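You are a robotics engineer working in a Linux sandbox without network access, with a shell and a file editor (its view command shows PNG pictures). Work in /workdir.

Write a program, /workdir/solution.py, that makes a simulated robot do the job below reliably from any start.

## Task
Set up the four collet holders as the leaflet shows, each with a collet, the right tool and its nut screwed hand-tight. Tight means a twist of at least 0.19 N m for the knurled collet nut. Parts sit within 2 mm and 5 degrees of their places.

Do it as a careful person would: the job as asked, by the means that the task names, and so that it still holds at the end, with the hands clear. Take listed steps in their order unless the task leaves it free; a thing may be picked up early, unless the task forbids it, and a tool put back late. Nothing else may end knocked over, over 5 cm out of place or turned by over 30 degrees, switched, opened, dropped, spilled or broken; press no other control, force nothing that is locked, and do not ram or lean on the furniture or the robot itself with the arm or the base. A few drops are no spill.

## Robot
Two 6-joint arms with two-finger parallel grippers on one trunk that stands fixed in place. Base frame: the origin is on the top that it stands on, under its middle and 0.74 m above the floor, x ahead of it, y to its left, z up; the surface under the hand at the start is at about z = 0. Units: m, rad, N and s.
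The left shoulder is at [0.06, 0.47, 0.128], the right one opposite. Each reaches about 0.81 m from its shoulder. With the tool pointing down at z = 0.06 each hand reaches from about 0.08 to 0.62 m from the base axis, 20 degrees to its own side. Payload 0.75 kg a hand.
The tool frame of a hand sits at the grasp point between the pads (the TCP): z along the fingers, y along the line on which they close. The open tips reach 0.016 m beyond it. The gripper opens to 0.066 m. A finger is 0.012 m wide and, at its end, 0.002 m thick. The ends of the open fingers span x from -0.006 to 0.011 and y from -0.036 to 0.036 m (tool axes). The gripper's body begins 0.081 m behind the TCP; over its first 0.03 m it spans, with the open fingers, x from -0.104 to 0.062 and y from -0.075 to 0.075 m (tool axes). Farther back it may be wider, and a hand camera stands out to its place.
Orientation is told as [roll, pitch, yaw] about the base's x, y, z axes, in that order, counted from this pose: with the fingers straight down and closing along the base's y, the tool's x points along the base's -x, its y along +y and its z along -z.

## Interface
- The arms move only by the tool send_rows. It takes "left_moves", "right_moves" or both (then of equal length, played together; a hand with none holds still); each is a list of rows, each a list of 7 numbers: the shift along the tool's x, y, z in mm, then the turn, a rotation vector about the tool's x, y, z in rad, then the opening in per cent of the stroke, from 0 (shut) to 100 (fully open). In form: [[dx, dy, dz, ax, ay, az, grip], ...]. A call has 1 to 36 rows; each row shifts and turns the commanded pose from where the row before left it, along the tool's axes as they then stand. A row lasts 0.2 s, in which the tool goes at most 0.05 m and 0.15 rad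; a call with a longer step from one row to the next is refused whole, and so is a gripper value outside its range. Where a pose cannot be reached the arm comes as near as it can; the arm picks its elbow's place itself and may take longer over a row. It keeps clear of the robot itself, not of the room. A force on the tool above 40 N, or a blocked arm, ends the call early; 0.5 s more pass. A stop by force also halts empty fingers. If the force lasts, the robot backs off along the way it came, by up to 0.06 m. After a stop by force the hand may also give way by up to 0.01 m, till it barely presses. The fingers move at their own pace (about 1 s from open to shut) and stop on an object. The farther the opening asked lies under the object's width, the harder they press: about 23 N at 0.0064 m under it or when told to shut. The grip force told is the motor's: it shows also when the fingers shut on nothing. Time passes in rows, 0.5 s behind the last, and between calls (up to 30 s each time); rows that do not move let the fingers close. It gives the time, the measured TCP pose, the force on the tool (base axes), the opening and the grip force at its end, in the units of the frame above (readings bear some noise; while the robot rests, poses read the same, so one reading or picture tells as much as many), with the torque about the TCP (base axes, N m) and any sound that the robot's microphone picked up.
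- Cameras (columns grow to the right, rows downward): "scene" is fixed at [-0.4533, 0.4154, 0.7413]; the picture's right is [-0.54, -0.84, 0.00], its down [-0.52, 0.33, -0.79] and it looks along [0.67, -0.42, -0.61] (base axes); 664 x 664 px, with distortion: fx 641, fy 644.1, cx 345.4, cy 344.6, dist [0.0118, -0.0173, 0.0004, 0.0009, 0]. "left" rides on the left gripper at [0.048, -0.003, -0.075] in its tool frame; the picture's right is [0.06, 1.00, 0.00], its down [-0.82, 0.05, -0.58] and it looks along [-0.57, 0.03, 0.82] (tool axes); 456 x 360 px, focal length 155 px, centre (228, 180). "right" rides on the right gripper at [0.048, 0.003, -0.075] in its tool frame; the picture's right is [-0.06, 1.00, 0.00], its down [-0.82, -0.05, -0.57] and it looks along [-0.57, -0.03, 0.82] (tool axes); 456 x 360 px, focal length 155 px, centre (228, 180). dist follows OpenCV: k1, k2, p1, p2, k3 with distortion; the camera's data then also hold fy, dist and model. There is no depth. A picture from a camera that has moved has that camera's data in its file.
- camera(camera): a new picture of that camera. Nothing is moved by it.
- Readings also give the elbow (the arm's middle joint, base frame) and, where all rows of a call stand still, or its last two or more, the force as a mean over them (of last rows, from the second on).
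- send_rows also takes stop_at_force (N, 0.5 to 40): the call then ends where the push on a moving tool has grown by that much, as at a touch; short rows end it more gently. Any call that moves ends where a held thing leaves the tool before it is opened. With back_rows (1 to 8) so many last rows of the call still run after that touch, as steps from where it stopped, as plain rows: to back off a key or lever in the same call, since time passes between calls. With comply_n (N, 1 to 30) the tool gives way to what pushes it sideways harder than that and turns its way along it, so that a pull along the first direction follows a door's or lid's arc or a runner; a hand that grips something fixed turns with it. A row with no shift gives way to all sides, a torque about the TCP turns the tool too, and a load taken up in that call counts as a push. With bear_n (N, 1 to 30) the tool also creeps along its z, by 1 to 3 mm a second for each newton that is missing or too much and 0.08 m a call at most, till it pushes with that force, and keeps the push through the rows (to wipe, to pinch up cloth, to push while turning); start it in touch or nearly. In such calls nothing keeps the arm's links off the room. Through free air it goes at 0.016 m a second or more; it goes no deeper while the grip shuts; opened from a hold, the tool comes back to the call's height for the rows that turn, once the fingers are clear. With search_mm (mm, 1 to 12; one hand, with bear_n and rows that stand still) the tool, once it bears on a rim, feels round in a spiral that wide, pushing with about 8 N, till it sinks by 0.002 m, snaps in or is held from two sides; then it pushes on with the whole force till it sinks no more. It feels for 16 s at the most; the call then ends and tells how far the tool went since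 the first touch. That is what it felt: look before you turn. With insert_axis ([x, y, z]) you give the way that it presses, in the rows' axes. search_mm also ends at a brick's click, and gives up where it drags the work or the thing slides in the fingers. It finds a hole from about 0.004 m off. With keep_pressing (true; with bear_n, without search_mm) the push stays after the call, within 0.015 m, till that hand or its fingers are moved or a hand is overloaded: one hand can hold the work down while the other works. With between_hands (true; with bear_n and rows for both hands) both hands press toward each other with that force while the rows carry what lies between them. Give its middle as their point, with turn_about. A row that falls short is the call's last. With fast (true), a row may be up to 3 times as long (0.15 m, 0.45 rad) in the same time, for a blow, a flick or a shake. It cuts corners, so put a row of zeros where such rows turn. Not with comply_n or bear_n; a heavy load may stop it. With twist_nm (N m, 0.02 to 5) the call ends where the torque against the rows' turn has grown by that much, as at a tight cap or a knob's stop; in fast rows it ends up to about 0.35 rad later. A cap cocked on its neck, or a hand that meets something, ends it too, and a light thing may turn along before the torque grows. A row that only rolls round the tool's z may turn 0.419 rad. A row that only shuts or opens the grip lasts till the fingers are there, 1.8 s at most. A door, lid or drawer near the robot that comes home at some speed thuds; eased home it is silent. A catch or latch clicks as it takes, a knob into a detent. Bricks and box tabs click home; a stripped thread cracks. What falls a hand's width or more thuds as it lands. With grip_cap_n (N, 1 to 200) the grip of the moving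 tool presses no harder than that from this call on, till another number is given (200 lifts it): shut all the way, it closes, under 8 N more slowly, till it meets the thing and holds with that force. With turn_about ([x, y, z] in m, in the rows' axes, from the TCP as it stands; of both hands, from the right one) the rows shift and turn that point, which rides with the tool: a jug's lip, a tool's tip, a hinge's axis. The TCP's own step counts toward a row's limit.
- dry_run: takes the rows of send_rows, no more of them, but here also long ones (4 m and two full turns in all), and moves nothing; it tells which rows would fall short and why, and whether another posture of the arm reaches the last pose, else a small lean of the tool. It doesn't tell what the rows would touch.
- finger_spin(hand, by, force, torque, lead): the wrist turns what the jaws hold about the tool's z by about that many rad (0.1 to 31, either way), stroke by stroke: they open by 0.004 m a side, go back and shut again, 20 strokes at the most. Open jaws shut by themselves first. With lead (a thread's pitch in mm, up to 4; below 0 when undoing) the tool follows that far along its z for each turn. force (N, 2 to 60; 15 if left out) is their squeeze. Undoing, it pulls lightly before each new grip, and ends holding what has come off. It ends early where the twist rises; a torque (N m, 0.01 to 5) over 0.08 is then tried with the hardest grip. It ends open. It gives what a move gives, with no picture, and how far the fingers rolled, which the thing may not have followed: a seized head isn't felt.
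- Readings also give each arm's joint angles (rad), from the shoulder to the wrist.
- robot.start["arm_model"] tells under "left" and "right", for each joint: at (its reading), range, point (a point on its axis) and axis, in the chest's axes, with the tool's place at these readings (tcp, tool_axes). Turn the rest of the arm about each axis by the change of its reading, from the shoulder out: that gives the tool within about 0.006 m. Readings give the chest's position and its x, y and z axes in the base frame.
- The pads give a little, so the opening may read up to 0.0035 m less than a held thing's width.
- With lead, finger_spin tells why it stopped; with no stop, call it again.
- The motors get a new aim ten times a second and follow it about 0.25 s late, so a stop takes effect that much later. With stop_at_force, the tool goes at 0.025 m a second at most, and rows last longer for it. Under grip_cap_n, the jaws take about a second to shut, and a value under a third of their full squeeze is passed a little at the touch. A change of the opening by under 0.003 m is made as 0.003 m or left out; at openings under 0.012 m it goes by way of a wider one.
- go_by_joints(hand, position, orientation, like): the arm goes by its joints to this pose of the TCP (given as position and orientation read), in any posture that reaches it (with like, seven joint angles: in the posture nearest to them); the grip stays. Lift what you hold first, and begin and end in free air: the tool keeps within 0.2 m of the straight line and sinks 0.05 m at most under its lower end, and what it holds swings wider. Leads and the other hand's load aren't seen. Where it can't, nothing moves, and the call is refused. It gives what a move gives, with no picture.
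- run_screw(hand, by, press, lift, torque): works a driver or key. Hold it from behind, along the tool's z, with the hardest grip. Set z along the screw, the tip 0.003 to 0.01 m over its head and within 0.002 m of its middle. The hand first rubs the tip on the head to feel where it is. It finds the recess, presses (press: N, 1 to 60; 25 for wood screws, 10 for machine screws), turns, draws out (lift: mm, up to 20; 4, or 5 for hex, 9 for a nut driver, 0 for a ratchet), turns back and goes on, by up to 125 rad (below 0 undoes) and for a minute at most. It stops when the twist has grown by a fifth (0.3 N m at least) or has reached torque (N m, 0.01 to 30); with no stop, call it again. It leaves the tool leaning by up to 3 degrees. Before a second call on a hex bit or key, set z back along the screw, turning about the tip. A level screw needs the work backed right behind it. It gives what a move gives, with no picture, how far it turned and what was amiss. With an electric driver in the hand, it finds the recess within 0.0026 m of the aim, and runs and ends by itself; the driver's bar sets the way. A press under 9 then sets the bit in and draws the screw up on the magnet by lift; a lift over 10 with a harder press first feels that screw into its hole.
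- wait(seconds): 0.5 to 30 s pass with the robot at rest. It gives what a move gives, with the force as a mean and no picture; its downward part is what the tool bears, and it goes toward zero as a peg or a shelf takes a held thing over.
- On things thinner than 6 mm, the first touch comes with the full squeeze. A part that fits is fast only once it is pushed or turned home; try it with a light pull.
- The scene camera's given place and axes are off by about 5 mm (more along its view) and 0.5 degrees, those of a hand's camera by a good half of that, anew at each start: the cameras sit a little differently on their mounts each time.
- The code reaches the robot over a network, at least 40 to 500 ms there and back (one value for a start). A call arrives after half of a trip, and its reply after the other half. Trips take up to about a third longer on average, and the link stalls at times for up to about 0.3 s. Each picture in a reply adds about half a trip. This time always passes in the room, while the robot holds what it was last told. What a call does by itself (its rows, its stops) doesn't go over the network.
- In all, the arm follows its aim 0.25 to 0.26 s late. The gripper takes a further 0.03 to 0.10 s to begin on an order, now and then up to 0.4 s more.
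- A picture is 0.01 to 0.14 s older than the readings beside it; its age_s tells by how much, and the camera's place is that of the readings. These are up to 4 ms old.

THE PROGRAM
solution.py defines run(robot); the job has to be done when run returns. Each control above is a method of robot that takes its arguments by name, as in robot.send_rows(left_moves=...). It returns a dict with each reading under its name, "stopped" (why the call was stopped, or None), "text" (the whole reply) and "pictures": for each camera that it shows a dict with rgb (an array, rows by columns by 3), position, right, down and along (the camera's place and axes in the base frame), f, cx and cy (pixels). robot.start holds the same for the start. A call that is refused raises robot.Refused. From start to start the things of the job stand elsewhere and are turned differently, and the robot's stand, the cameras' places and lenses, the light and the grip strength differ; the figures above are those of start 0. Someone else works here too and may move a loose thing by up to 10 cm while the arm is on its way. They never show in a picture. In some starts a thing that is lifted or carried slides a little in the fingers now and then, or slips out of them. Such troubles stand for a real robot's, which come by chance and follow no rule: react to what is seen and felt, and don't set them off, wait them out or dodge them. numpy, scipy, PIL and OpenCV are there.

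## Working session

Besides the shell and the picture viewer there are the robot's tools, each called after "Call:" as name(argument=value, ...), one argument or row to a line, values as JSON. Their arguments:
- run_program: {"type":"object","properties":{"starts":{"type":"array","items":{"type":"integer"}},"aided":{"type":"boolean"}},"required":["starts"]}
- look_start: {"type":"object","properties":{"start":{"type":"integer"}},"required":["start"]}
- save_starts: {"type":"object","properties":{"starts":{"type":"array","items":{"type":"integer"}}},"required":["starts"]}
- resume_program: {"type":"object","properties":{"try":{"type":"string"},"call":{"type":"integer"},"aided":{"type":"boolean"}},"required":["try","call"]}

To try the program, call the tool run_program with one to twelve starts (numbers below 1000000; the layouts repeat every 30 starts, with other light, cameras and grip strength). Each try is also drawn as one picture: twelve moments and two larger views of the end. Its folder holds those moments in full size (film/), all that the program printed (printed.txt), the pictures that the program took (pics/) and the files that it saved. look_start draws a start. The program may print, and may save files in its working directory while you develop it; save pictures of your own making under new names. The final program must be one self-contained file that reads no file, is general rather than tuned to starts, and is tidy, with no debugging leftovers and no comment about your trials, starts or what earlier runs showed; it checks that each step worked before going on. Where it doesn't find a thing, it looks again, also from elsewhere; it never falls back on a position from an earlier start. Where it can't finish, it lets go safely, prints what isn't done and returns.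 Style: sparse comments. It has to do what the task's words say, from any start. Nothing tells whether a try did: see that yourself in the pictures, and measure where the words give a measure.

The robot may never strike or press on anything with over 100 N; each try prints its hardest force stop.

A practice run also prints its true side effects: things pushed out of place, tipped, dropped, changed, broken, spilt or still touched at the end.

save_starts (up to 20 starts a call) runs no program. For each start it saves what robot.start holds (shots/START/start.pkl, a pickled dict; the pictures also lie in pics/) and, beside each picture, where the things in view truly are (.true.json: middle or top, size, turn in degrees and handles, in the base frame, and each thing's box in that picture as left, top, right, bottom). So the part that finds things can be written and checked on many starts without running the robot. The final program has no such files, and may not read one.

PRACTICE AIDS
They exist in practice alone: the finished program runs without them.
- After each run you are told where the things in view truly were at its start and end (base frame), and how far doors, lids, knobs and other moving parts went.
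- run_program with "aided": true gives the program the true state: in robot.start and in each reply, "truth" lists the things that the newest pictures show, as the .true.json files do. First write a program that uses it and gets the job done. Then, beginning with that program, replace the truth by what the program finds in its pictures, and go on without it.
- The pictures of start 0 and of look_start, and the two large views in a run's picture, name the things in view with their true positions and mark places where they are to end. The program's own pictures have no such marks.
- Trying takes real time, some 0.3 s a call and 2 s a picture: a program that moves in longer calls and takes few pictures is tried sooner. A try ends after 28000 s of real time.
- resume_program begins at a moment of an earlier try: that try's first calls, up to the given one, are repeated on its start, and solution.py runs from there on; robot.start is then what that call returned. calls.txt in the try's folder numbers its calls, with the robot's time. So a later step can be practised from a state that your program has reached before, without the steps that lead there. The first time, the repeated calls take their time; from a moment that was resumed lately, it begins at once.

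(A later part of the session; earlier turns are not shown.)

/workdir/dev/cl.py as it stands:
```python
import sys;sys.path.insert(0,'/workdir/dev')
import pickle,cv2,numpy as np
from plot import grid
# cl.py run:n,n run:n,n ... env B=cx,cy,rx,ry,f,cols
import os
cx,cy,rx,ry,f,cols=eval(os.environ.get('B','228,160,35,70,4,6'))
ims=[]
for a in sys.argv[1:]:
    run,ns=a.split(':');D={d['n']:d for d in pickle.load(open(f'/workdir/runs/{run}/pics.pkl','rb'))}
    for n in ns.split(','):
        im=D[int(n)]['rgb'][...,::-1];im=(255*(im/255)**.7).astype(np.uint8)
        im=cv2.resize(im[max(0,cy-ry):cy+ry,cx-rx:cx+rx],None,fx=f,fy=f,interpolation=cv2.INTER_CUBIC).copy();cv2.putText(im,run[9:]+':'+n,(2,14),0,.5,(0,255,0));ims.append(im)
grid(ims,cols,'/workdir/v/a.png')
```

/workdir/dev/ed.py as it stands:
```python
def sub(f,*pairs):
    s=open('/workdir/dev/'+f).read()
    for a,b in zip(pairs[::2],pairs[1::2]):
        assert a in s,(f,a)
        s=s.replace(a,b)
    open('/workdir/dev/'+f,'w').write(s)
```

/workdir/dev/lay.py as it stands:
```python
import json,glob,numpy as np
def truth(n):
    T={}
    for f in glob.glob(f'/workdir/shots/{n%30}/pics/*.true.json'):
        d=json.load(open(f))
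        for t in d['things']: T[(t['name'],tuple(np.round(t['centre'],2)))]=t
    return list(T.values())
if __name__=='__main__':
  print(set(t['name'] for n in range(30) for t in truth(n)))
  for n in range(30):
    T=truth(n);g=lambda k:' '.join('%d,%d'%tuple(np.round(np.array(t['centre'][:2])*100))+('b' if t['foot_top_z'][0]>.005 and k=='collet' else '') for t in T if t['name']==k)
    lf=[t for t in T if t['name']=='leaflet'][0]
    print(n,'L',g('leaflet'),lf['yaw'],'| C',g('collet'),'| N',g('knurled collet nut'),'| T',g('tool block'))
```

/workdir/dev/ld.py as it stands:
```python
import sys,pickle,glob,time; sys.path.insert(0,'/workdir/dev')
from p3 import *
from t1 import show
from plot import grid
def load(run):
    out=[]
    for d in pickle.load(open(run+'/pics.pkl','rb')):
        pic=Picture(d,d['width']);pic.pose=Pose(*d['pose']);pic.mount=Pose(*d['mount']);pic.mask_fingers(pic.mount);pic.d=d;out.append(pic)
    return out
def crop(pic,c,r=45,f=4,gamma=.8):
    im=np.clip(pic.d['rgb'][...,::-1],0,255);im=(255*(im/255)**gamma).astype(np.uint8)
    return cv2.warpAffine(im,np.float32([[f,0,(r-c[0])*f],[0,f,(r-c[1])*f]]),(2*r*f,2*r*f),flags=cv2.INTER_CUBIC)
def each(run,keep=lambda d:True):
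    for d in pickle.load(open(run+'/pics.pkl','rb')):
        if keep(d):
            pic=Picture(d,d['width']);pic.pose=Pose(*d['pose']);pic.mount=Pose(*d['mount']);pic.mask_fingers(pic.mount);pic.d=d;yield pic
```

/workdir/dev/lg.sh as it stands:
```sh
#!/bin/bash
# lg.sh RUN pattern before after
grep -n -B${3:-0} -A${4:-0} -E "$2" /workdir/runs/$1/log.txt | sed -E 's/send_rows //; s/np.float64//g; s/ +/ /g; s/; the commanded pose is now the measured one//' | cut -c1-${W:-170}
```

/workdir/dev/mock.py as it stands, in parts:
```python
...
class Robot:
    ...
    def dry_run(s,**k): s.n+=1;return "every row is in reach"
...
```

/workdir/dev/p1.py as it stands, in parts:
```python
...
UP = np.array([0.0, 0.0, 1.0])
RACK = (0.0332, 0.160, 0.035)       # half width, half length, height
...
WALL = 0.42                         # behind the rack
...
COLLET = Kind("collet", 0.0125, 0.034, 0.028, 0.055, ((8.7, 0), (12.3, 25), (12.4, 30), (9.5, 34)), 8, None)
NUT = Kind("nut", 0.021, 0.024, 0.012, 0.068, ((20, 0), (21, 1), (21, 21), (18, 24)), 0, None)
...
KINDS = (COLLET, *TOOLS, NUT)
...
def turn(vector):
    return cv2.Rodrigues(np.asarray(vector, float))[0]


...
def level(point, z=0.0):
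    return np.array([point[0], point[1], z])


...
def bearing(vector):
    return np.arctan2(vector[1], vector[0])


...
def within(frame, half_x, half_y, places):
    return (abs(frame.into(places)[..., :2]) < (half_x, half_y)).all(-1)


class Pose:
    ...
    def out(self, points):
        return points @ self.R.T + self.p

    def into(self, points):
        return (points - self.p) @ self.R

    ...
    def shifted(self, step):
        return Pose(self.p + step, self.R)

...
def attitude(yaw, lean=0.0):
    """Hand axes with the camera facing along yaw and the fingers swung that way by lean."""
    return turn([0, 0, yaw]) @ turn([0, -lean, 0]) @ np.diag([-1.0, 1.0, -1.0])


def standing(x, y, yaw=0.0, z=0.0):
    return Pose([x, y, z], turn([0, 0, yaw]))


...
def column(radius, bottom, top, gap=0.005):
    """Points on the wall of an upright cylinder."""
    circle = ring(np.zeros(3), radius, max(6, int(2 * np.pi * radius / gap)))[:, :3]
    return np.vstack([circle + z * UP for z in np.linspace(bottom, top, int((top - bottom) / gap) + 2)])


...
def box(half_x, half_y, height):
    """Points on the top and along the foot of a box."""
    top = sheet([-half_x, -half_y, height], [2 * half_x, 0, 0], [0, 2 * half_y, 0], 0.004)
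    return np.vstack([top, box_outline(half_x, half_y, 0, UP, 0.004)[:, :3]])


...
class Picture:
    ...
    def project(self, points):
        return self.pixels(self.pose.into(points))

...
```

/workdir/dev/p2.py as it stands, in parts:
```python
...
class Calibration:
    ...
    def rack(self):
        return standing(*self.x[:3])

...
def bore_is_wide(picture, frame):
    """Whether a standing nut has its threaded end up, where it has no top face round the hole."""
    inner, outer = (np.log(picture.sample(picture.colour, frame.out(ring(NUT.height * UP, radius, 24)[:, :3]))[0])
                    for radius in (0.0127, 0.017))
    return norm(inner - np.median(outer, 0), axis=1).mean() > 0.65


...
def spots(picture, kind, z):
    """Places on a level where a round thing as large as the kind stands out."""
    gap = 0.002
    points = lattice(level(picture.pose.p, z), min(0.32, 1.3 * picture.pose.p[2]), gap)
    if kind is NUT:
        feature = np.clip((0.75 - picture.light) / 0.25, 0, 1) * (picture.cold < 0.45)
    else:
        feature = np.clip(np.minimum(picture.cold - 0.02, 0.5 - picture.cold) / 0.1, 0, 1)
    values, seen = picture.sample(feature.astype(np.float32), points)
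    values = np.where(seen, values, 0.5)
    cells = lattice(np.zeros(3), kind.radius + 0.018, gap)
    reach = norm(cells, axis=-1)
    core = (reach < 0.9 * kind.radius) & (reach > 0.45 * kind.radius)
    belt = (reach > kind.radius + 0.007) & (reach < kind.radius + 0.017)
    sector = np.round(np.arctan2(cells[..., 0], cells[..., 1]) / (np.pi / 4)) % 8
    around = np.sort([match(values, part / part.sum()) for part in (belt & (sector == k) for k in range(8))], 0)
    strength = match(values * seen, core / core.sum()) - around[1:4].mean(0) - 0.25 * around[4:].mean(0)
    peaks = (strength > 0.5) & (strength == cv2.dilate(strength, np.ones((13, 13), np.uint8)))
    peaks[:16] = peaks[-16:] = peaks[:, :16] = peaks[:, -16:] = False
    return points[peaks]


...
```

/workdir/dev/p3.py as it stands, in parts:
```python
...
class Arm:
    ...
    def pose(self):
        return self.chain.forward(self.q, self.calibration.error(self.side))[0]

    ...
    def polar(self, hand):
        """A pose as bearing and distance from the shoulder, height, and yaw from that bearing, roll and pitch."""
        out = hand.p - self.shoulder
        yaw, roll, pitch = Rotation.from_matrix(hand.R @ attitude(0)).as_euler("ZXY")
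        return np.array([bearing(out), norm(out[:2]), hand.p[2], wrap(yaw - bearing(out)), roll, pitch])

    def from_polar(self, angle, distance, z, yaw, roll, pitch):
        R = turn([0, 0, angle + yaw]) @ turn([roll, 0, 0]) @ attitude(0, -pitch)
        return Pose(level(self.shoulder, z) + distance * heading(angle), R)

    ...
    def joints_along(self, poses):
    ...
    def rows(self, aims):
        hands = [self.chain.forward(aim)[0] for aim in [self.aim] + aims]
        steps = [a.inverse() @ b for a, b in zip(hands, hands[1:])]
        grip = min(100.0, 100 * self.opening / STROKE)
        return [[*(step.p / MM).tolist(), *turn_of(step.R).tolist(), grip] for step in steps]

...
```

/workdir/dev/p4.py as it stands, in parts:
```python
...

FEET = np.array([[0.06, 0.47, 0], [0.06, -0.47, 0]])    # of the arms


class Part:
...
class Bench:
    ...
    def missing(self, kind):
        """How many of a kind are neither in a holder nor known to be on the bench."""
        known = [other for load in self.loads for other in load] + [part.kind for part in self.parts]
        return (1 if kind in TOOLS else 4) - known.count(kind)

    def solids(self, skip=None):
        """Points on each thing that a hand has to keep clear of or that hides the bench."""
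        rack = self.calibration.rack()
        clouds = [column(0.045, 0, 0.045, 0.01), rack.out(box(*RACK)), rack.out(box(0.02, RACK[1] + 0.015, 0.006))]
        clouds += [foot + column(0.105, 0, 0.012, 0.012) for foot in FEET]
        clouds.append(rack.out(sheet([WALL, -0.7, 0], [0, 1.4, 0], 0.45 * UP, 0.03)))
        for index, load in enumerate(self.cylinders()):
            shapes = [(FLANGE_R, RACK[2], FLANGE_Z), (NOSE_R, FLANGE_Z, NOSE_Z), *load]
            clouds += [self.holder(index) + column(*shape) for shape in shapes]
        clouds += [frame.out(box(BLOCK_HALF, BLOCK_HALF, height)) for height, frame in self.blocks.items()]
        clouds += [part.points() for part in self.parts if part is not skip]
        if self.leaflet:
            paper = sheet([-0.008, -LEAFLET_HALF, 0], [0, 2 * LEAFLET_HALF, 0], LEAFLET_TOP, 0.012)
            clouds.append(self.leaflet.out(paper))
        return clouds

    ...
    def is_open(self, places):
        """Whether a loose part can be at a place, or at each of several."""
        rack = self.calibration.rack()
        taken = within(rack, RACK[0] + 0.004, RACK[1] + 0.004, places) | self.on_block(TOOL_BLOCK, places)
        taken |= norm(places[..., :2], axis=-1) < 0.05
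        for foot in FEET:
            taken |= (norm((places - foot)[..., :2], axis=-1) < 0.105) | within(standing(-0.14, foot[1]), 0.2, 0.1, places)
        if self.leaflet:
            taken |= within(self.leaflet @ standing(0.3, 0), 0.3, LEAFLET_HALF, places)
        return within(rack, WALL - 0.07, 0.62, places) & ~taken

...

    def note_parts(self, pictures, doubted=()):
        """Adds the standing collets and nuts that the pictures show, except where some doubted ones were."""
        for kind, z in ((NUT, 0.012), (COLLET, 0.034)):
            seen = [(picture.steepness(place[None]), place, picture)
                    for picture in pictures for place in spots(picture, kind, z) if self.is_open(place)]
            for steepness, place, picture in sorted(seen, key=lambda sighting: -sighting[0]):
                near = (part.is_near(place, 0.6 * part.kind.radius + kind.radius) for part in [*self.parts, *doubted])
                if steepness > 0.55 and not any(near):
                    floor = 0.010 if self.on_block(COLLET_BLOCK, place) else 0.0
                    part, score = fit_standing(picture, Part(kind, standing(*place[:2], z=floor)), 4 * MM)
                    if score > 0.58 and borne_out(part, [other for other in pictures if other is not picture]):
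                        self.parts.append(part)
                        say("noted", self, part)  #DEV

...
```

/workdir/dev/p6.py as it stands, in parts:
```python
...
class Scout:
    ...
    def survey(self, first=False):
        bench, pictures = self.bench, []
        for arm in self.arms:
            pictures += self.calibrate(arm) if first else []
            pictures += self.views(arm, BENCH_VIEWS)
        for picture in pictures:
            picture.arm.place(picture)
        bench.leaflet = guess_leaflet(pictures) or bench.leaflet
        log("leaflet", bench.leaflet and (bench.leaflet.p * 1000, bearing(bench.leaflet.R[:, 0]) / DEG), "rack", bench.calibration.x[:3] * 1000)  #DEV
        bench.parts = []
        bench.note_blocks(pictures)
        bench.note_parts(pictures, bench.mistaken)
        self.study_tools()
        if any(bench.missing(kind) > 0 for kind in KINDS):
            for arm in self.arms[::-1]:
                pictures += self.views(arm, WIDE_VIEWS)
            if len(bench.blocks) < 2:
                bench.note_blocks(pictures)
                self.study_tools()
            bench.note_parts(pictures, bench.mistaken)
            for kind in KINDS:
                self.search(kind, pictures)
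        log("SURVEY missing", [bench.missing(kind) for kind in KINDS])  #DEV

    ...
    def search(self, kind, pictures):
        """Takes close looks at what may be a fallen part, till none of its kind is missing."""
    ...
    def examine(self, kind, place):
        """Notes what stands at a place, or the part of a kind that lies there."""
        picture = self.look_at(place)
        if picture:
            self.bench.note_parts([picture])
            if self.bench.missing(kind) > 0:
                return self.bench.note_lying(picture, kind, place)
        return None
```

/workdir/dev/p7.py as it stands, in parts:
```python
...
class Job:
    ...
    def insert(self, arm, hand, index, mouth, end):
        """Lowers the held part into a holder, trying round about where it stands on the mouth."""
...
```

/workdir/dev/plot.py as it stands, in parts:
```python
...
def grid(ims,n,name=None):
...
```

```bash
cd /workdir && cat > /tmp/a.py <<'E'
import pickle,numpy as np
O=pickle.load(open('/tmp/sp.pkl','rb'))
for k in('A','B','B18','G','H'):
    o=[x for x in O if x[0]==k and x[5]>.72]
    print(k,len(o),[sum(x[3]<t for x in o) for t in(.31,.4,.5)],[(x[1],x[2],round(x[3],2),round(x[4]*1000)) for x in o if x[3]<.5][:14] if k in('B18','H') else '')
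E
python3 /tmp/a.py | sed 's/np.float..//g'
```

```text
A 396 [np.int64(57), np.int64(60), np.int64(65)] 
B 396 [np.int64(38), np.int64(39), np.int64(42)] 
B18 396 [np.int64(39), np.int64(40), np.int64(44)] [('018_start15', 20, (0.48), 10), ('018_start15', 23, (0.41), 11), ('018_start15', 23, 0, 96), ('018_start15', 31, 0, 19), ('018_start15', 31, 0, 20), ('018_start15', 31, 0, 23), ('018_start15', 198, (0.44), 9), ('018_start15', 198, 0, 115), ('018_start15', 201, (0.38), 11), ('018_start15', 201, 0, 90), ('018_start15', 201, (0.43), 8), ('018_start15', 207, 0, 135), ('018_start15', 214, 0, 16), ('018_start15', 231, 0, 78)]
G 396 [np.int64(37), np.int64(49), np.int64(54)] 
H 396 [np.int64(33), np.int64(35), np.int64(41)] [('018_start15', 20, (0.44), 12), ('018_start15', 23, (0.38), 13), ('018_start15', 23, 0, 98), ('018_start15', 31, 0, 19), ('018_start15', 31, 0, 20), ('018_start15', 31, 0, 23), ('018_start15', 198, (0.41), 11), ('018_start15', 201, (0.34), 13), ('018_start15', 201, 0, 92), ('018_start15', 201, (0.42), 10), ('018_start15', 207, 0, 130), ('018_start15', 214, 0, 18), ('018_start15', 231, 0, 81), ('018_start18', 186, (0.45), 9)]
```

```bash
cd /workdir && cat > /tmp/a.py <<'E'
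import pickle,numpy as np
O=pickle.load(open('/tmp/sp.pkl','rb'))
for k in('A','B','B18','G','H'):
    o=[x for x in O if x[0]==k and x[5]>.6 and x[1][:3]=='020' and x[2]>31]
    print(k,len(o),[int(sum(x[3]<t for x in o)) for t in(.31,.4,.5)],[(x[1][9:],x[2],round(float(x[3]),2),round(float(x[5]),2)) for x in o if x[3]<.5][:24] if k in('B18','H') else '')
E
python3 /tmp/a.py | sed 's/np.float..//g'
```

```text
A 256 [49, 49, 51] 
B 256 [37, 37, 37] 
B18 256 [38, 38, 38] [('1', 40, 0.0, 0.68), ('1', 46, 0.0, 0.77), ('1', 49, 0.0, 0.7), ('1', 52, 0.0, 0.65), ('1', 132, 0.0, 0.71), ('1', 140, 0.0, 0.78), ('1', 143, 0.0, 0.7), ('1', 146, 0.0, 0.65), ('6', 46, 0.0, 0.83), ('6', 536, 0.0, 0.63), ('6', 576, 0.0, 0.65), ('6', 824, 0.0, 0.63), ('6', 908, 0.0, 0.63), ('23', 49, 0.0, 0.62), ('23', 52, 0.0, 0.72), ('23', 52, 0.0, 0.68), ('23', 556, 0.0, 0.74), ('23', 633, 0.0, 0.73), ('4', 40, 0.0, 0.71), ('4', 49, 0.0, 0.66), ('4', 49, 0.0, 0.69), ('4', 394, 0.0, 0.74), ('4', 394, 0.0, 0.65), ('4', 405, 0.0, 0.65)]
G 256 [35, 42, 43] 
H 256 [35, 35, 37] [('1', 40, 0.0, 0.68), ('1', 46, 0.48, 0.77), ('1', 49, 0.0, 0.7), ('1', 52, 0.0, 0.65), ('1', 132, 0.0, 0.71), ('1', 140, 0.48, 0.78), ('1', 143, 0.0, 0.7), ('1', 146, 0.0, 0.65), ('6', 46, 0.0, 0.83), ('6', 49, 0.0, 0.87), ('6', 536, 0.0, 0.63), ('6', 544, 0.0, 0.83), ('6', 547, 0.0, 0.87), ('6', 576, 0.0, 0.65), ('6', 824, 0.0, 0.63), ('6', 908, 0.0, 0.63), ('23', 49, 0.0, 0.62), ('23', 52, 0.0, 0.72), ('23', 52, 0.0, 0.68), ('4', 40, 0.0, 0.71), ('4', 49, 0.0, 0.66), ('4', 49, 0.0, 0.69), ('4', 394, 0.0, 0.65), ('4', 405, 0.0, 0.65)]
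```

```bash
cd /workdir && cat > /tmp/a.py <<'E'
import json,glob,numpy as np
P=[]
for s in range(30):
    T={}
    for f in glob.glob(f'shots/{s}/pics/*.true.json'):
        J=json.load(open(f));J=J if isinstance(J,list) else J.get('things',J)
        for t in J: T[(t['name'],tuple(t.get('centre') or t.get('top')))]=t
    rk=[k[1] for k in T if 'rack' in k[0]]
    for (n,c) in T:
        if n in('collet','knurled collet nut') and rk: P.append((s,c[0]-rk[0][0],c[1]-rk[0][1],c[0],c[1],np.hypot(c[0]-.06,abs(c[1])-.47)))
P=np.array(P);print(P.min(0),P.max(0))
E
python3 /tmp/a.py; B=228,180,228,180,1,3 timeout 120 python3 dev/cl.py 020_start6:583,591,594,597,565,568
```

```text
Traceback (most recent call last):
  File "/tmp/a.py", line 11, in <module>
    P=np.array(P);print(P.min(0),P.max(0))
                        ~~~~~^^^
ValueError: zero-size array to reduction operation minimum which has no identity
Traceback (most recent call last):
  File "/workdir/dev/cl.py", line 11, in <module>
    im=D[int(n)]['rgb'][...,::-1];im=(255*(im/255)**.7).astype(np.uint8)
       ~^^^^^^^^
KeyError: 583
```

```bash
cd /workdir && ls shots/0/pics; head -c 600 shots/0/pics/*scene.true.json; echo; sed -n 924,945p runs/020_start6/log.txt | cut -c1-110; python3 -c "
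import pickle;print([d['n'] for d in pickle.load(open('runs/020_start6/pics.pkl','rb')) if 540<d['n']<610])"
```

```text
000_left.json
000_left.png
000_left.true.json
000_right.json
000_right.png
000_right.true.json
000_scene.json
000_scene.png
000_scene.true.json
{"time_s": 0.0, "things": [{"name": "collet", "centre": [0.176, 0.364, 0.027], "size": [0.025, 0.025, 0.034], "yaw": -101.0, "tilt": 0, "foot_top_z": [0.01, 0.044], "box": [115, 495, 136, 520]}, {"name": "spot drill", "centre": [0.307, -0.229, 0.043], "size": [0.012, 0.012, 0.072], "yaw": -71.0, "tilt": 0, "foot_top_z": [0.007, 0.079], "box": [414, 301, 422, 324]}, {"name": "collet", "centre": [0.121, 0.234, 0.017], "size": [0.025, 0.025, 0.034], "yaw": -143.0, "tilt": 0, "foot_top_z": [0.0, 0.034], "box": [222, 487, 241, 514]}, {"name": "twist drill", "centre": [0.274, -0.297, 0.05], "size": 
SEARCH nut 0.56 [ 64. 588.   0.]
  #580 send_rows l 36  t 923.8 p [231.2 523.3 253.1] F [4.4, 1.8, 2.1] w 0.0661 0.1  tw 0.0 
  #581 send_rows l 27  t 930.2 p [ 80.9 602.6  66.8] F [-1.0, 0.6, 3.7] w 0.0661 0.1  tw -0.08 
LYING nut score 0.31 [ 13. 606.   0.] -156.59998272855776
SEARCH nut 0.55 [103.  27.   0.]
  #586 send_rows l 36  t 942.5 p [384.3 347.3 164.9] F [-6.2, 2.9, -3.2] w 0.0661 0.1  tw 0.03 
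  #587 send_rows l 24  t 948.4 p [91.7  0.3 62.4] F [0.5, -0.3, 3.0] w 0.0661 0.0  tw 0.0 
  fit frame pic 588 score 0.27 seen 40 x [-3.24  1.88  0.03] sd [0.3  0.36 0.95]
LYING nut score 0.47 [101.  29.   0.] -122.22251502070834
SEARCH nut 0.48 [  70. -588.    0.]
  #590 send_rows l 34  t 958.5 p [300.5 457.3 282.8] F [5.5, 0.3, 4.3] w 0.0661 0.1  tw 0.0 
  #594 send_rows r 35  t 968.4 p [  62.5 -610.1   59.9] F [-0.5, -0.9, 4.2] w 0.0658 0.1  tw 0.06 
LYING nut score 0.26 [  15. -607.    0.] -90.70983628851309
SEARCH nut 0.46 [-122.  213.    0.]
  #597 send_rows r 36  t 978.9 p [ 288.2 -479.6  283.7] F [-5.5, -0.1, -4.3] w 0.0658 0.0  tw -0.01 
  #601 send_rows l 36  t 988.9 p [-64.5 169.5 276.8] F [3.4, 6.7, -5.1] w 0.0661 0.0  tw 0.02 
  #602 send_rows l 11  t 992.1 p [-132.7  199.8   62.8] F [-0.5, -0.7, 4.5] w 0.0661 0.1  tw 0.0 
LYING nut score 0.27 [-79. 166.   0.] 45.83662361046586
SEARCH nut 0.54 [-110.  237.    0.]
  #607 send_rows l 6  t 997.7 p [-124.3  220.4   68. ] F [-5.1, -7.4, -1.0] w 0.0661 0.0  tw -0.09 
LYING nut score 0.29 [-159.  235.    0.] 0.0
SURVEY missing [0, 0, 0, 0, 0, 1]
[541, 544, 547, 550, 553, 556, 559, 562, 567, 570, 573, 576, 582, 588, 595, 603, 608]
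```

```bash
cd /workdir && sed -i "s/J.get('things',J)/J['things']/; s/if 'rack' in k\[0\]/if 'rack' in k[0] or 'stand' in k[0] or 'fixture' in k[0]/" /tmp/a.py && python3 -c "
import json;print({t['name'] for t in json.load(open('shots/0/pics/000_scene.true.json'))['things']})"; B=228,150,228,150,1,3 timeout 120 python3 dev/cl.py 020_start6:582,595,603,608,567,576
```

```text
{'tool block', 'leaflet', 'reamer', 'knurled collet nut', 'countersink', 'twist drill', 'spot drill', 'collet block', 'collet'}
```

View /workdir/v/a.png

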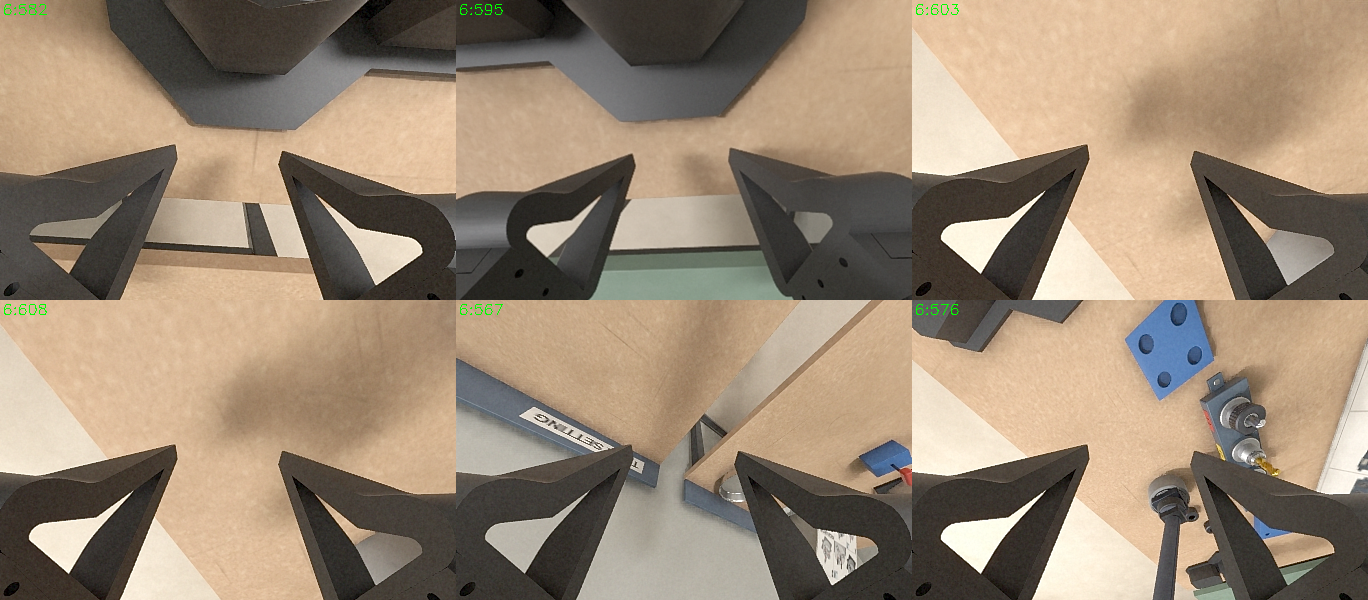

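View /workdir/shots/6/pics/000_scene.png

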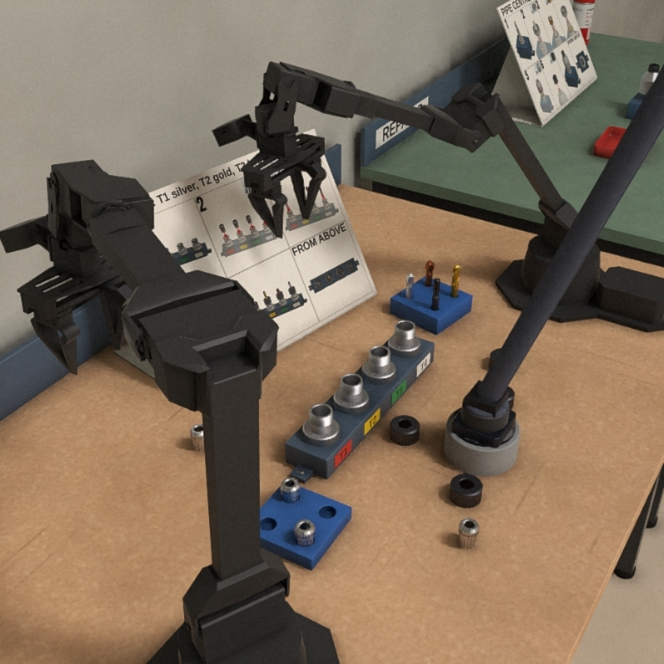

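```bash
cd /workdir && cat > /tmp/a.py <<'E'
import sys;sys.path.insert(0,'/workdir/dev')
from ld import *
import json
J=json.load(open('shots/6/pics/000_scene.json'));print({k:J[k] for k in J if k not in('dist',)})
C=np.array(J['position']);R=np.c_[J['right'],J['down'],J['along']]
def ray(u,v): return R@np.array([(u-J['cx'])/J['f'],(v-J['cy'])/J['f'],1])
for u,v in((482,440),(491,392),(560,272),(660,97)):
    d=ray(u,v);t=-C[1]/d[1];print(u,v,np.round(C+t*d,3))
ims=[]
for pic in each('runs/020_start6',lambda d:d['n'] in (576,562,544,547,532,529,46,49)):
    im=cv2.resize(pic.d['rgb'][...,::-1].astype(np.uint8),None,fx=1.5,fy=1.5)
    d0=ray(491,392);a=C-C[1]/d0[1]*d0;d1=ray(660,97);b=C-C[1]/d1[1]*d1
    for s in np.linspace(0,1,12):
        p=a+(b-a)*s
        if pic.pose.into(p)[2]>.02: cv2.circle(im,tuple((pic.project(p)*1.5).astype(int).tolist()),3,(0,0,255),-1)
    ims.append(im)
grid(ims[:4],2,'v/a.png')
E
timeout 100 python3 /tmp/a.py
```

```text
{'position': [-0.334, 0.9293, 0.8485], 'right': [-0.8555, -0.5178, 0.0], 'down': [-0.2976, 0.4917, -0.8183], 'along': [0.4237, -0.7001, -0.5747], 'f': 914.1, 'cx': 345.4, 'cy': 344.6, 'fy': 918.6, 'model': 'radial', 'age_s': 0.033}
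482 440 [0.01 0.   0.  ]
491 392 [-0.    0.    0.09]
560 272 [-0.07  0.    0.3 ]
660 97 [-0.14  0.    0.52]
```

View /workdir/v/a.png

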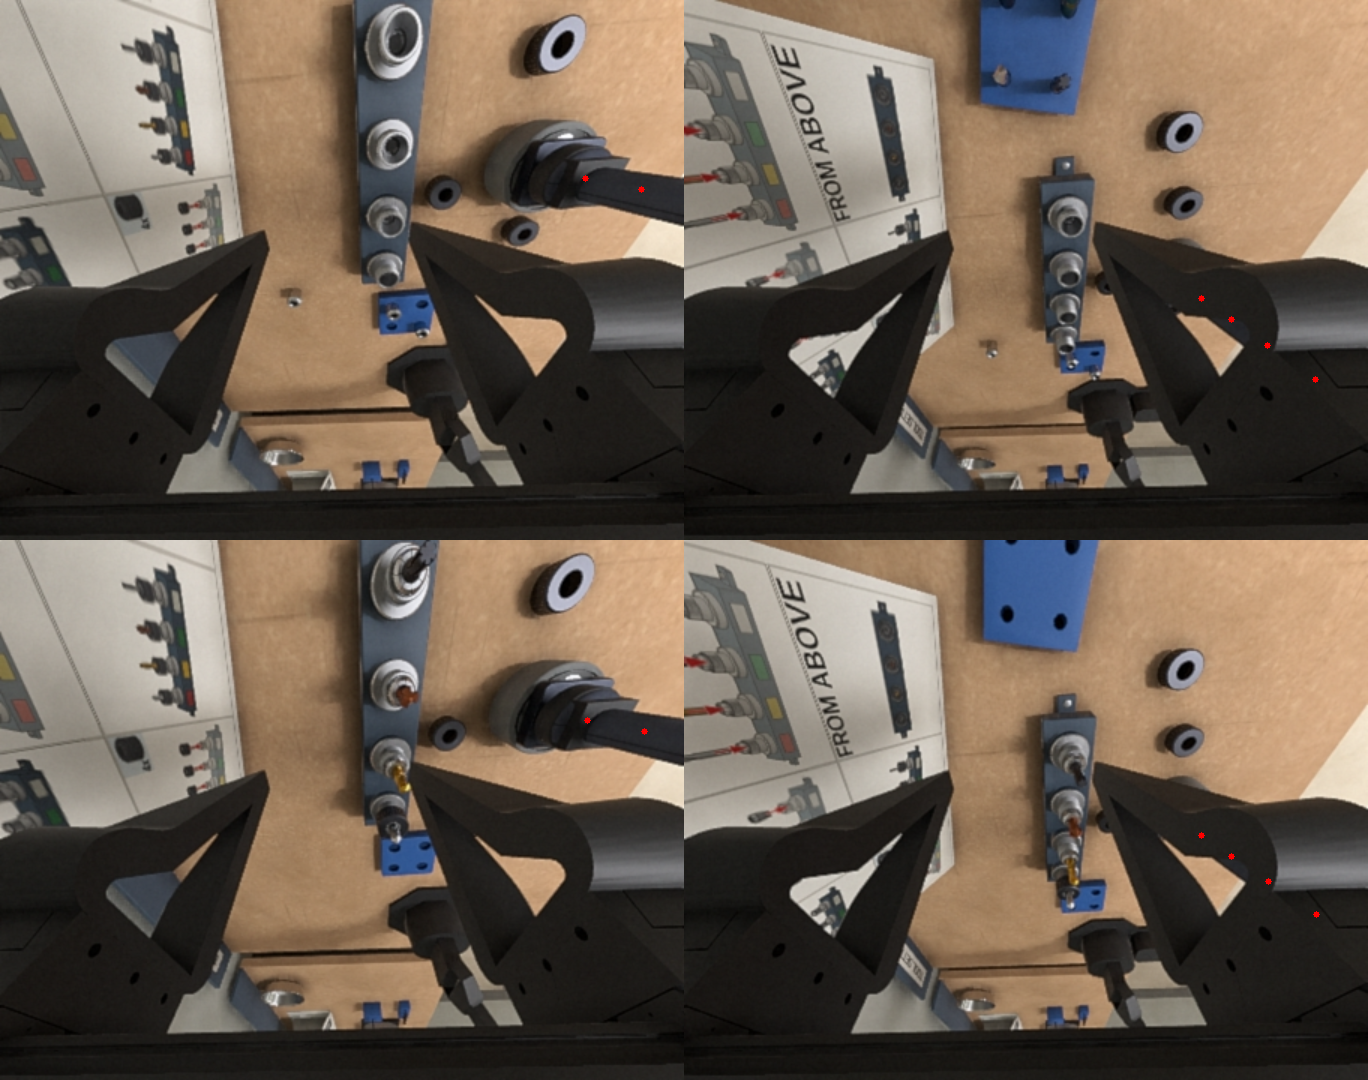

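```bash
cd /workdir && cat dev/ed.py && cat dev/mock.py | head -70
```

```text
def sub(f,*pairs):
    s=open('/workdir/dev/'+f).read()
    for a,b in zip(pairs[::2],pairs[1::2]):
        assert a in s,(f,a)
        s=s.replace(a,b)
    open('/workdir/dev/'+f,'w').write(s)
import sys,pickle,time;sys.path.insert(0,'/workdir/dev')
import builtins
VERB=[0]
builtins.log=lambda *a:print(*a) if VERB[0] else None
builtins.say=builtins.trace=builtins.keep=lambda *a,**k:None
from p7 import *
from lay import truth
np.set_printoptions(suppress=True,precision=0,linewidth=220)
NAMES={'collet':COLLET,'knurled collet nut':NUT,**{k.name.split(' ',1)[1]:k for k in TOOLS}}
class Robot:
    class Refused(Exception):pass
    def __init__(s,n): s.start=pickle.load(open(f'/workdir/shots/{n}/start.pkl','rb'));s.n=0
    def dry_run(s,**k): s.n+=1;return "every row is in reach"
def play(self,commands):
    self.rows([a for a,_ in commands])
    self.aim,self.slack=commands[-1];self.q=self.aim-self.slack
Arm.play=play;Arm.look=lambda s:None
def make(n):
    r=Robot(n);job=Job(r);b=job.bench;T=truth(n);job.robot=r
    b.calibration.x[:3]=RACKS[n%30]
    for t in T:
        c=np.array(t['centre'])
        if t['name']=='leaflet':
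            f=standing(*c[:2],(t['yaw']%180-90)*DEG);b.leaflet=f@standing(-.0965,0)
        elif 'block' in t['name']: b.blocks[TOOL_BLOCK if 'tool' in t['name'] else COLLET_BLOCK]=standing(*c[:2],t['yaw']*DEG)
        elif t['name'] in NAMES:
            b.parts.append(Part(NAMES[t['name']],standing(*c[:2],z=t['foot_top_z'][0])) if t['tilt']<10 else Part(COLLET,standing(*c[:2],-.09),LYING))
    return job
def do(job,kind,index):
    b,P=job.bench,job.planner;out=''
    for _ in range(4):
        p=P.plan(kind,index);arm=p.arm;arm.opening=opening_for(kind)
        g=[1000*hand_gap(h,opening_for(kind),b.points(p.part)) for h in(p.take,p.put)]
        P.travel(arm,arm.above(p.take,headway(p.part,p.take)+.035),p.part);arm.move(p.take);b.parts.remove(p.part)
        arm.part,arm.gripped,arm.opening,arm.width=p.part,p.held,0,2*kind.radius;arm.rise(.045)
        out+='%s%.0f%s'%(arm.side[0],np.arctan2(-p.held.R[0,2],-p.held.R[2,2])/DEG,'' if min(g)>12 else '(%.0f,%.0f)'%tuple(g))
        P.travel(arm,arm.above(p.put,.06 if p.stop is not None else b.rim(index)+.026-kind.seat));arm.move(p.put);arm.part=None;arm.opening=opening_for(kind);arm.rise(.02)
        if p.stop is None: b.loads[index].append(kind);return out
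        pose=p.put@p.held;b.parts.append(Part(kind,standing(*pose.out(kind.height/2*UP)[:2],bearing(pose.R[:,2])),p.stop));out+='>'
    raise Trouble('loop '+out)
STEPS=[(COLLET,i) for i in(3,2,1,0)]+[(TOOLS[i],i) for i in(3,2,0,1)]+[(NUT,i) for i in range(4)]
RACKS=pickle.load(open('/workdir/dev/racks.pkl','rb'))
if __name__=='__main__':
  for n in eval(sys.argv[1]):
    job=make(n);t0=time.time();o=[]
    for kind,i in STEPS:
        try: o.append(do(job,kind,i))
        except Trouble as t: o.append('!'+str(t));job.arms[0].part=job.arms[1].part=None
    print(n,' '.join(o),'%.0fs %d'%(time.time()-t0,job.robot.n),flush=True)
```

```bash
cd /workdir && for r in 46 1 54 4 21; do echo "== $r"; W=130 dev/lg.sh 020_start$r 'TROUBLE|SURVEY|SEARCH|LYING|SLID|FELL|BLOCKED|located 0|near.*[0-9][0-9]\.[0-9]+ .*tilt 9' ; done
```

```text
== 46
112:SURVEY missing [0, 0, 0, 0, 0, 0]
--
287:TROUBLE collet 0 the collet is not where it was
--
347:SURVEY missing [0, 0, 0, 0, 0, 0]
--
509:BLOCKED at 0.08931669708570703
--
526:BLOCKED at 0.08854119232601994
== 1
124:SURVEY missing [0, 0, 0, 0, 0, 0]
--
197:TROUBLE collet 2 the collet is not where it was
--
270:SURVEY missing [0, 0, 0, 0, 0, 0]
== 54
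210:SEARCH collet 0.77 [391. 183. 0.]
--
215:LYING collet score 0.90 [390. 186. 0.] -4.7661670188896
--
217:SURVEY missing [0, 0, 0, 0, 0, 0]
--
425:LYING collet score 0.91 [149. 188. 0.] -165.19434965552009
--
464:LYING collet score 0.42 [249. 369. 0.] 160.4281826366305
465:TROUBLE collet 0 no collet was found
--
526:SURVEY missing [0, 0, 0, 0, 0, 0]
--
823:BLOCKED at 0.08860897562927376
--
841:BLOCKED at 0.08864303977957853
--
1145:TROUBLE nut 2 stopped in row 4 (right hand): the held thing left the tool
--
1205:SURVEY missing [0, 0, 0, 0, 0, 0]
== 4
121:SURVEY missing [0, 0, 0, 0, 0, 0]
--
552:TROUBLE gold twist drill 1 stopped in row 5 (right hand): the held thing left the tool
--
623:SURVEY missing [0, 0, 0, 0, 0, 0]
== 21
106:SURVEY missing [0, 0, 0, 0, 0, 0]
--
388:BLOCKED at 0.08877616543701243
--
444:SLID brown countersink 4.0
--
644:TROUBLE nut 0 stopped in row 5 (left hand): the held thing left the tool
--
698:SURVEY missing [0, 0, 0, 0, 0, 0]
```

```bash
cd /workdir && W=150 dev/lg.sh 020_start46 'TROUBLE' 9 0; W=150 dev/lg.sh 020_start1 'TROUBLE' 9 0;  W=150 dev/lg.sh 020_start54 'TROUBLE collet' 14 0; grep -E "noted collet" runs/020_start{46,1,54}/log.txt | cut -c1-130; cat runs/020_start46/printed.txt
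```

```text
278-SEATFIT collet [-0.25 -0.58 0.24] 0.86
279-TRUTH SEATED collet centre-mine [-0.7 -1. -0. ] tilt 0 mine 0 at [0.335, 0.089, 0.072]
280-PLAN collet 0 left posture 0 stop None lean -0 at [314.89 356.27 0.03] take [-5.88 0. 0. ] put [32.25 0. 0. ] gaps 74 16
281- #183 l 15 t 206.9 p [313.5 356.2 98.1] F [1.2, -1.1, 5.3] w 0.0452 0.3 tw -0.03 
282- fit frame pic 184 score 0.71 seen 40 x [-3.33 3.09 -0.3 ] sd [0.46 0.36 1.67]
283-TRUTH located 1 collet centre-mine [-4.08 2.53 0.27] tilt 0 mine 0 at [0.307, 0.363, 0.017]
284- #185 l 4 t 208.6 p [309.1 360.9 58.8] F [2.0, -0.1, 3.2] w 0.0452 0.1 tw 0.03 
285- fit frame pic 186 score 0.01 seen 38 x [-0.13 -0.03 -0.01] sd [1.23 1.77 1.92]
286-TRUTH near collet centre-mine [-57.08 56.53 0.27] tilt 0 mine 0 at [0.254, 0.417, 0.017]
287:TROUBLE collet 0 the collet is not where it was
188-PLAN collet 2 left posture 0 stop None lean -0 at [185.07 196.23 -0.01] take [5.41 0. 0. ] put [55.33 0. 0. ] gaps 41 16
189- #115 l 30 t 164.5 p [179.7 192.8 88.7] F [0.9, -0.2, 2.8] w 0.0455 0.0 tw 0.06 
190- fit frame pic 116 score 0.62 seen 40 x [1.71 3.11 0.04] sd [0.45 0.55 1.71]
191-TRUTH located 1 collet centre-mine [ 1.46 -1.71 -0.02] tilt 0 mine 0 at [0.186, 0.193, 0.017]
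192- fit frame pic 116 score 0.33 seen 35 x [ 0.34 -7.44 0.46] sd [0.77 0.9 0.96]
193- #117 l 3 t 166.1 p [185.2 192. 58.5] F [0.1, -0.9, 3.2] w 0.0455 0.0 tw -0.04 
194- fit frame pic 118 score 0.01 seen 37 x [-0.1 -0.02 -0.03] sd [1.45 1.45 1.9 ]
195-TRUTH near collet centre-mine [-77.54 51.29 -0.02] tilt 0 mine 0 at [0.107, 0.246, 0.017]
196- fit frame pic 118 score 0.27 seen 35 x [ 2.54 -2.21 0.31] sd [0.57 0.81 0.96]
197:TROUBLE collet 2 the collet is not where it was
451- #282 l 1 t 365.2 p [242.9 365.5 30.8] F [2.7, -0.7, 1.5] w 0.0229 33.4 tw -0.09 
452- lower z 1.7 push 0.0 off [-0.23 0.05] tilt [0.02 0.4 ]
453- #283 l 1 t 366.0 p [243.2 365.6 29.1] F [3.1, -1.5, 6.2] w 0.0229 33.0 tw -0.1 
454- lower z 0.1 push 1.4 off [ 0.28 -0.05] tilt [0.13 0.51]
455- #284 l 1 t 366.9 p [243.2 365.5 28.9] F [5.4, 0.6, 18.3] w 0.0229 32.9 tw -0.16 
456- lower z -0.3 push 3.9 off [-0.06 -0.32] tilt [0.35 0.64]
457- #285 l 1 t 367.7 p [244.5 365.2 26.8] F [4.2, 1.4, 15.5] w 0.0221 33.3 tw -0.01 
458- lower z -2.4 push 4.8 off [ 2.31 -0.84] tilt [0.64 1.46]
459- #286 l 1 t 368.6 p [244.7 365.5 27.1] F [4.8, -2.1, -4.4] w 0.022 32.8 tw 0.05 
460- #287 l 1 t 369.9 p [245.3 365.4 28. ] F [5.0, -1.8, -3.3] w 0.045 0.0 tw -0.01 
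461- #288 l 3 t 371.1 p [241.1 367.1 75.4] F [-0.5, -0.2, -5.3] w 0.045 0.0 tw 0.09 
462- #292 l 11 t 374.9 p [250.8 357.1 68.1] F [1.0, -1.3, 5.2] w 0.066 0.2 tw 0.05 
463- fit frame pic 293 score 0.57 seen 40 x [ 0.25 0.06 -0.16] sd [0.22 0.25 0.91]
464-LYING collet score 0.42 [249. 369. 0.] 160.4281826366305
465:TROUBLE collet 0 no collet was found
runs/020_start46/log.txt:TRUTH noted collet centre-mine [-2.17  0.53 -0.03] tilt 0 mine 0 at [0.312, 0.358, 0.017]
runs/020_start46/log.txt:TRUTH noted collet centre-mine [-1.07 -1.03  0.02] tilt 0 mine 0 at [0.248, 0.159, 0.017]
runs/020_start46/log.txt:TRUTH noted collet centre-mine [-2.18 -0.34 -0.05] tilt 0 mine 0 at [0.194, 0.279, 0.027]
runs/020_start46/log.txt:TRUTH noted collet centre-mine [-1.76 -1.49  0.13] tilt 0 mine 0 at [0.153, 0.343, 0.027]
runs/020_start46/log.txt:TRUTH noted collet centre-mine [-0.9   0.05  0.04] tilt 0 mine 0 at [0.254, 0.417, 0.017]
runs/020_start1/log.txt:TRUTH noted collet centre-mine [ 4.45 -0.77  0.06] tilt 0 mine 0 at [0.279, 0.241, 0.017]
runs/020_start1/log.txt:TRUTH noted collet centre-mine [3.3  0.07 0.01] tilt 0 mine 0 at [0.186, 0.193, 0.017]
runs/020_start1/log.txt:TRUTH noted collet centre-mine [ 3.03 -1.05  0.1 ] tilt 0 mine 0 at [0.264, 0.173, 0.017]
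runs/020_start1/log.txt:TRUTH noted collet centre-mine [4.75 3.48 0.31] tilt 0 mine 0 at [0.139, 0.319, 0.027]
runs/020_start1/log.txt:TRUTH noted collet centre-mine [ 4.7  -0.4   0.03] tilt 0 mine 0 at [0.279, 0.241, 0.017]
runs/020_start1/log.txt:TRUTH noted collet centre-mine [ 3.64  2.43 -0.06] tilt 0 mine 0 at [0.107, 0.246, 0.017]
runs/020_start1/log.txt:TRUTH noted collet centre-mine [4.5  4.28 0.28] tilt 0 mine 0 at [0.139, 0.319, 0.027]
runs/020_start54/log.txt:TRUTH noted collet centre-mine [ 0.3  -0.75  0.01] tilt 0 mine 0 at [0.271, 0.182, 0.027]
runs/020_start54/log.txt:TRUTH noted collet centre-mine [ 1.7  -0.8  -0.03] tilt 0 mine 0 at [0.104, 0.324, 0.017]
runs/020_start54/log.txt:TRUTH noted collet centre-mine [ 0.75 -0.23 -0.08] tilt 0 mine 0 at [0.431, 0.212, 0.017]
runs/020_start54/log.txt:TRUTH noted collet centre-mine [ 1.09 -1.7  -0.07] tilt 82 mine 82 at [0.387, 0.184, 0.011]
runs/020_start54/log.txt:TRUTH noted collet centre-mine [ 0.53  0.66 -0.07] tilt 82 mine 82 at [0.145, 0.189, 0.011]
runs/020_start54/log.txt:TRUTH noted collet centre-mine [ 1.14 -2.05 -0.09] tilt 0 mine 0 at [0.239, 0.37, 0.017]
T1: the collet is not where it was
All four holders are set up.
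```

```bash
cd /workdir && cat > /tmp/e.py <<'E'
import sys;sys.path.insert(0,'/workdir/dev')
from ed import sub
sub('p2.py',
"    return norm(inner - np.median(outer, 0), axis=1).mean() > 0.65","    return norm(inner - outer, axis=1).mean() > 0.6",
"""    if kind is NUT:
        feature = np.clip((0.75 - picture.light) / 0.25, 0, 1) * (picture.cold < 0.45)
    else:
        feature = np.clip(np.minimum(picture.cold - 0.02, 0.5 - picture.cold) / 0.1, 0, 1)
""","""    feature = np.clip(np.minimum(picture.cold - 0.02, 0.5 - picture.cold) / 0.1, 0, 1)
    if kind is NUT:
        feature = np.maximum(feature, np.clip((0.35 - picture.light) / 0.15, 0, 1) * (picture.cold < 0.45))
""")
sub('p4.py',
"FEET = np.array([[0.06, 0.47, 0], [0.06, -0.47, 0]])    # of the arms\n",
"""FEET = np.array([[0.06, 0.47, 0], [0.06, -0.47, 0]])    # of the arms
MAST = Pose(0.08 * UP, turn([0, -0.32, 0]))             # on the robot's middle
""",
"""        clouds = [column(0.045, 0, 0.045, 0.01), rack.out(box(*RACK)), rack.out(box(0.02, RACK[1] + 0.015, 0.006))]
        clouds += [foot + column(0.105, 0, 0.012, 0.012) for foot in FEET]
""","""        clouds = [column(0.045, 0, 0.045, 0.01), MAST.out(column(0.016, -0.03, 0.45, 0.012))]
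        clouds += [foot + column(0.115, 0, 0.012, 0.012) for foot in FEET]
        clouds += [rack.out(box(*RACK)), rack.out(box(0.02, RACK[1] + 0.015, 0.006))]
""",
"""            taken |= (norm((places - foot)[..., :2], axis=-1) < 0.105) | within(standing(-0.14, foot[1]), 0.2, 0.1, places)
""","""            taken |= norm((places - foot)[..., :2], axis=-1) < 0.12
            taken |= within(standing(-0.14, foot[1]), 0.2, 0.1, places)
""",
"return within(rack, WALL - 0.07, 0.62, places) & ~taken","return within(rack, WALL - 0.07, 0.6, places) & ~taken",
"def note_parts(self, pictures, doubted=()):","def note_parts(self, pictures, doubted=(), least=0.58):",
"((NUT, 0.012), (COLLET, 0.034))","((NUT, 0.018), (COLLET, 0.034))",
"if score > 0.58 and borne_out","if score > least and borne_out")
sub('p6.py',
"            self.bench.note_parts([picture])\n","            self.bench.note_parts([picture], least=0.5)\n",
"""            for kind in KINDS:
                self.search(kind, pictures)
""","""            for part in bench.mistaken[::-1]:
                if bench.missing(part.kind) > 0 and not part.in_block:
                    self.examine(part.kind, level(part.frame.p))
            for kind in KINDS:
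                self.search(kind, pictures)
""")
E
python3 /tmp/e.py && OMP_NUM_THREADS=1 timeout 560 python3 dev/mock.py '[1,6,19,23]'
```

```text
1 l20 l-0 l-0 l-0 r-0 r-0 r20 r-0 l-0 l-10 r-10 r-0 12s 99
6 l20 l-0 l-0 l-0 r-0 r-0 r20 r-0 l-10 r-0 r-0 !no nut is within reach 16s 158
19 r20 l30 l-0 l-0 r-0 r-0 r30 r10 l-10 l-0 r-0 r-0 8s 100
23 l20 l-0 l-0 l-0 r-0 r10 l30 r30 l-0 l-0 l-0 r-10 8s 97
```

```bash
cd /workdir && cat dev/build.py && cat > dev/x9.py <<'E'
def experiment(robot):
    job = Job(robot); arm = job.arms[0]
    for goal in ([0.0,0.0,0.2],[-0.03,0.0,0.2],[0.0,0.06,0.05],[0.0,0.09,0.03],[0.08,0.0,0.03],[0.105,0.026,0.02],[-0.06,0.03,0.22]):
        g = Pose(goal, attitude(bearing(np.array(goal)-arm.shoulder), 0.3 if goal[0] < 0.05 else 0))
        a, b = arm.polar(arm.pose), arm.polar(g.shifted(0.02*UP))
        poses = [arm.from_polar(*(a + (b - a) * share)) for share in np.linspace(0.1, 1, 10)] + [g]
        path = arm.joints_along(poses)
        if path is None: print(goal, 'no path'); continue
        r = robot.dry_run(left_moves=arm.rows(path))
        print(goal, str(r)[:330])
E
python3 dev/build.py dev 1234567 x9.py
```

```text
import sys,re
# usage: build.py final | build.py dev [extra files]
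mode=sys.argv[1]
import glob
parts=sorted(glob.glob('/workdir/dev/p[0-9].py'))
if len(sys.argv)>2: parts=[f'/workdir/dev/p{k}.py' for k in sys.argv[2]]
s=''
for p in parts:
    for l in open(p):
        if '#DEV' in l and (mode=='final' or l.startswith('from p')): continue
        s+=l
if mode!='final':
    s+='\n\n'+open('/workdir/dev/dbg.py').read()
    for f in sys.argv[3:]: s+='\n\n'+open('/workdir/dev/'+f).read()
s=re.sub(r'\n{4,}','\n\n\n',s)
open('/workdir/solution.py','w').write(s)
compile(s,'solution.py','exec');print(len(s.splitlines()),'lines')
1928 lines
```

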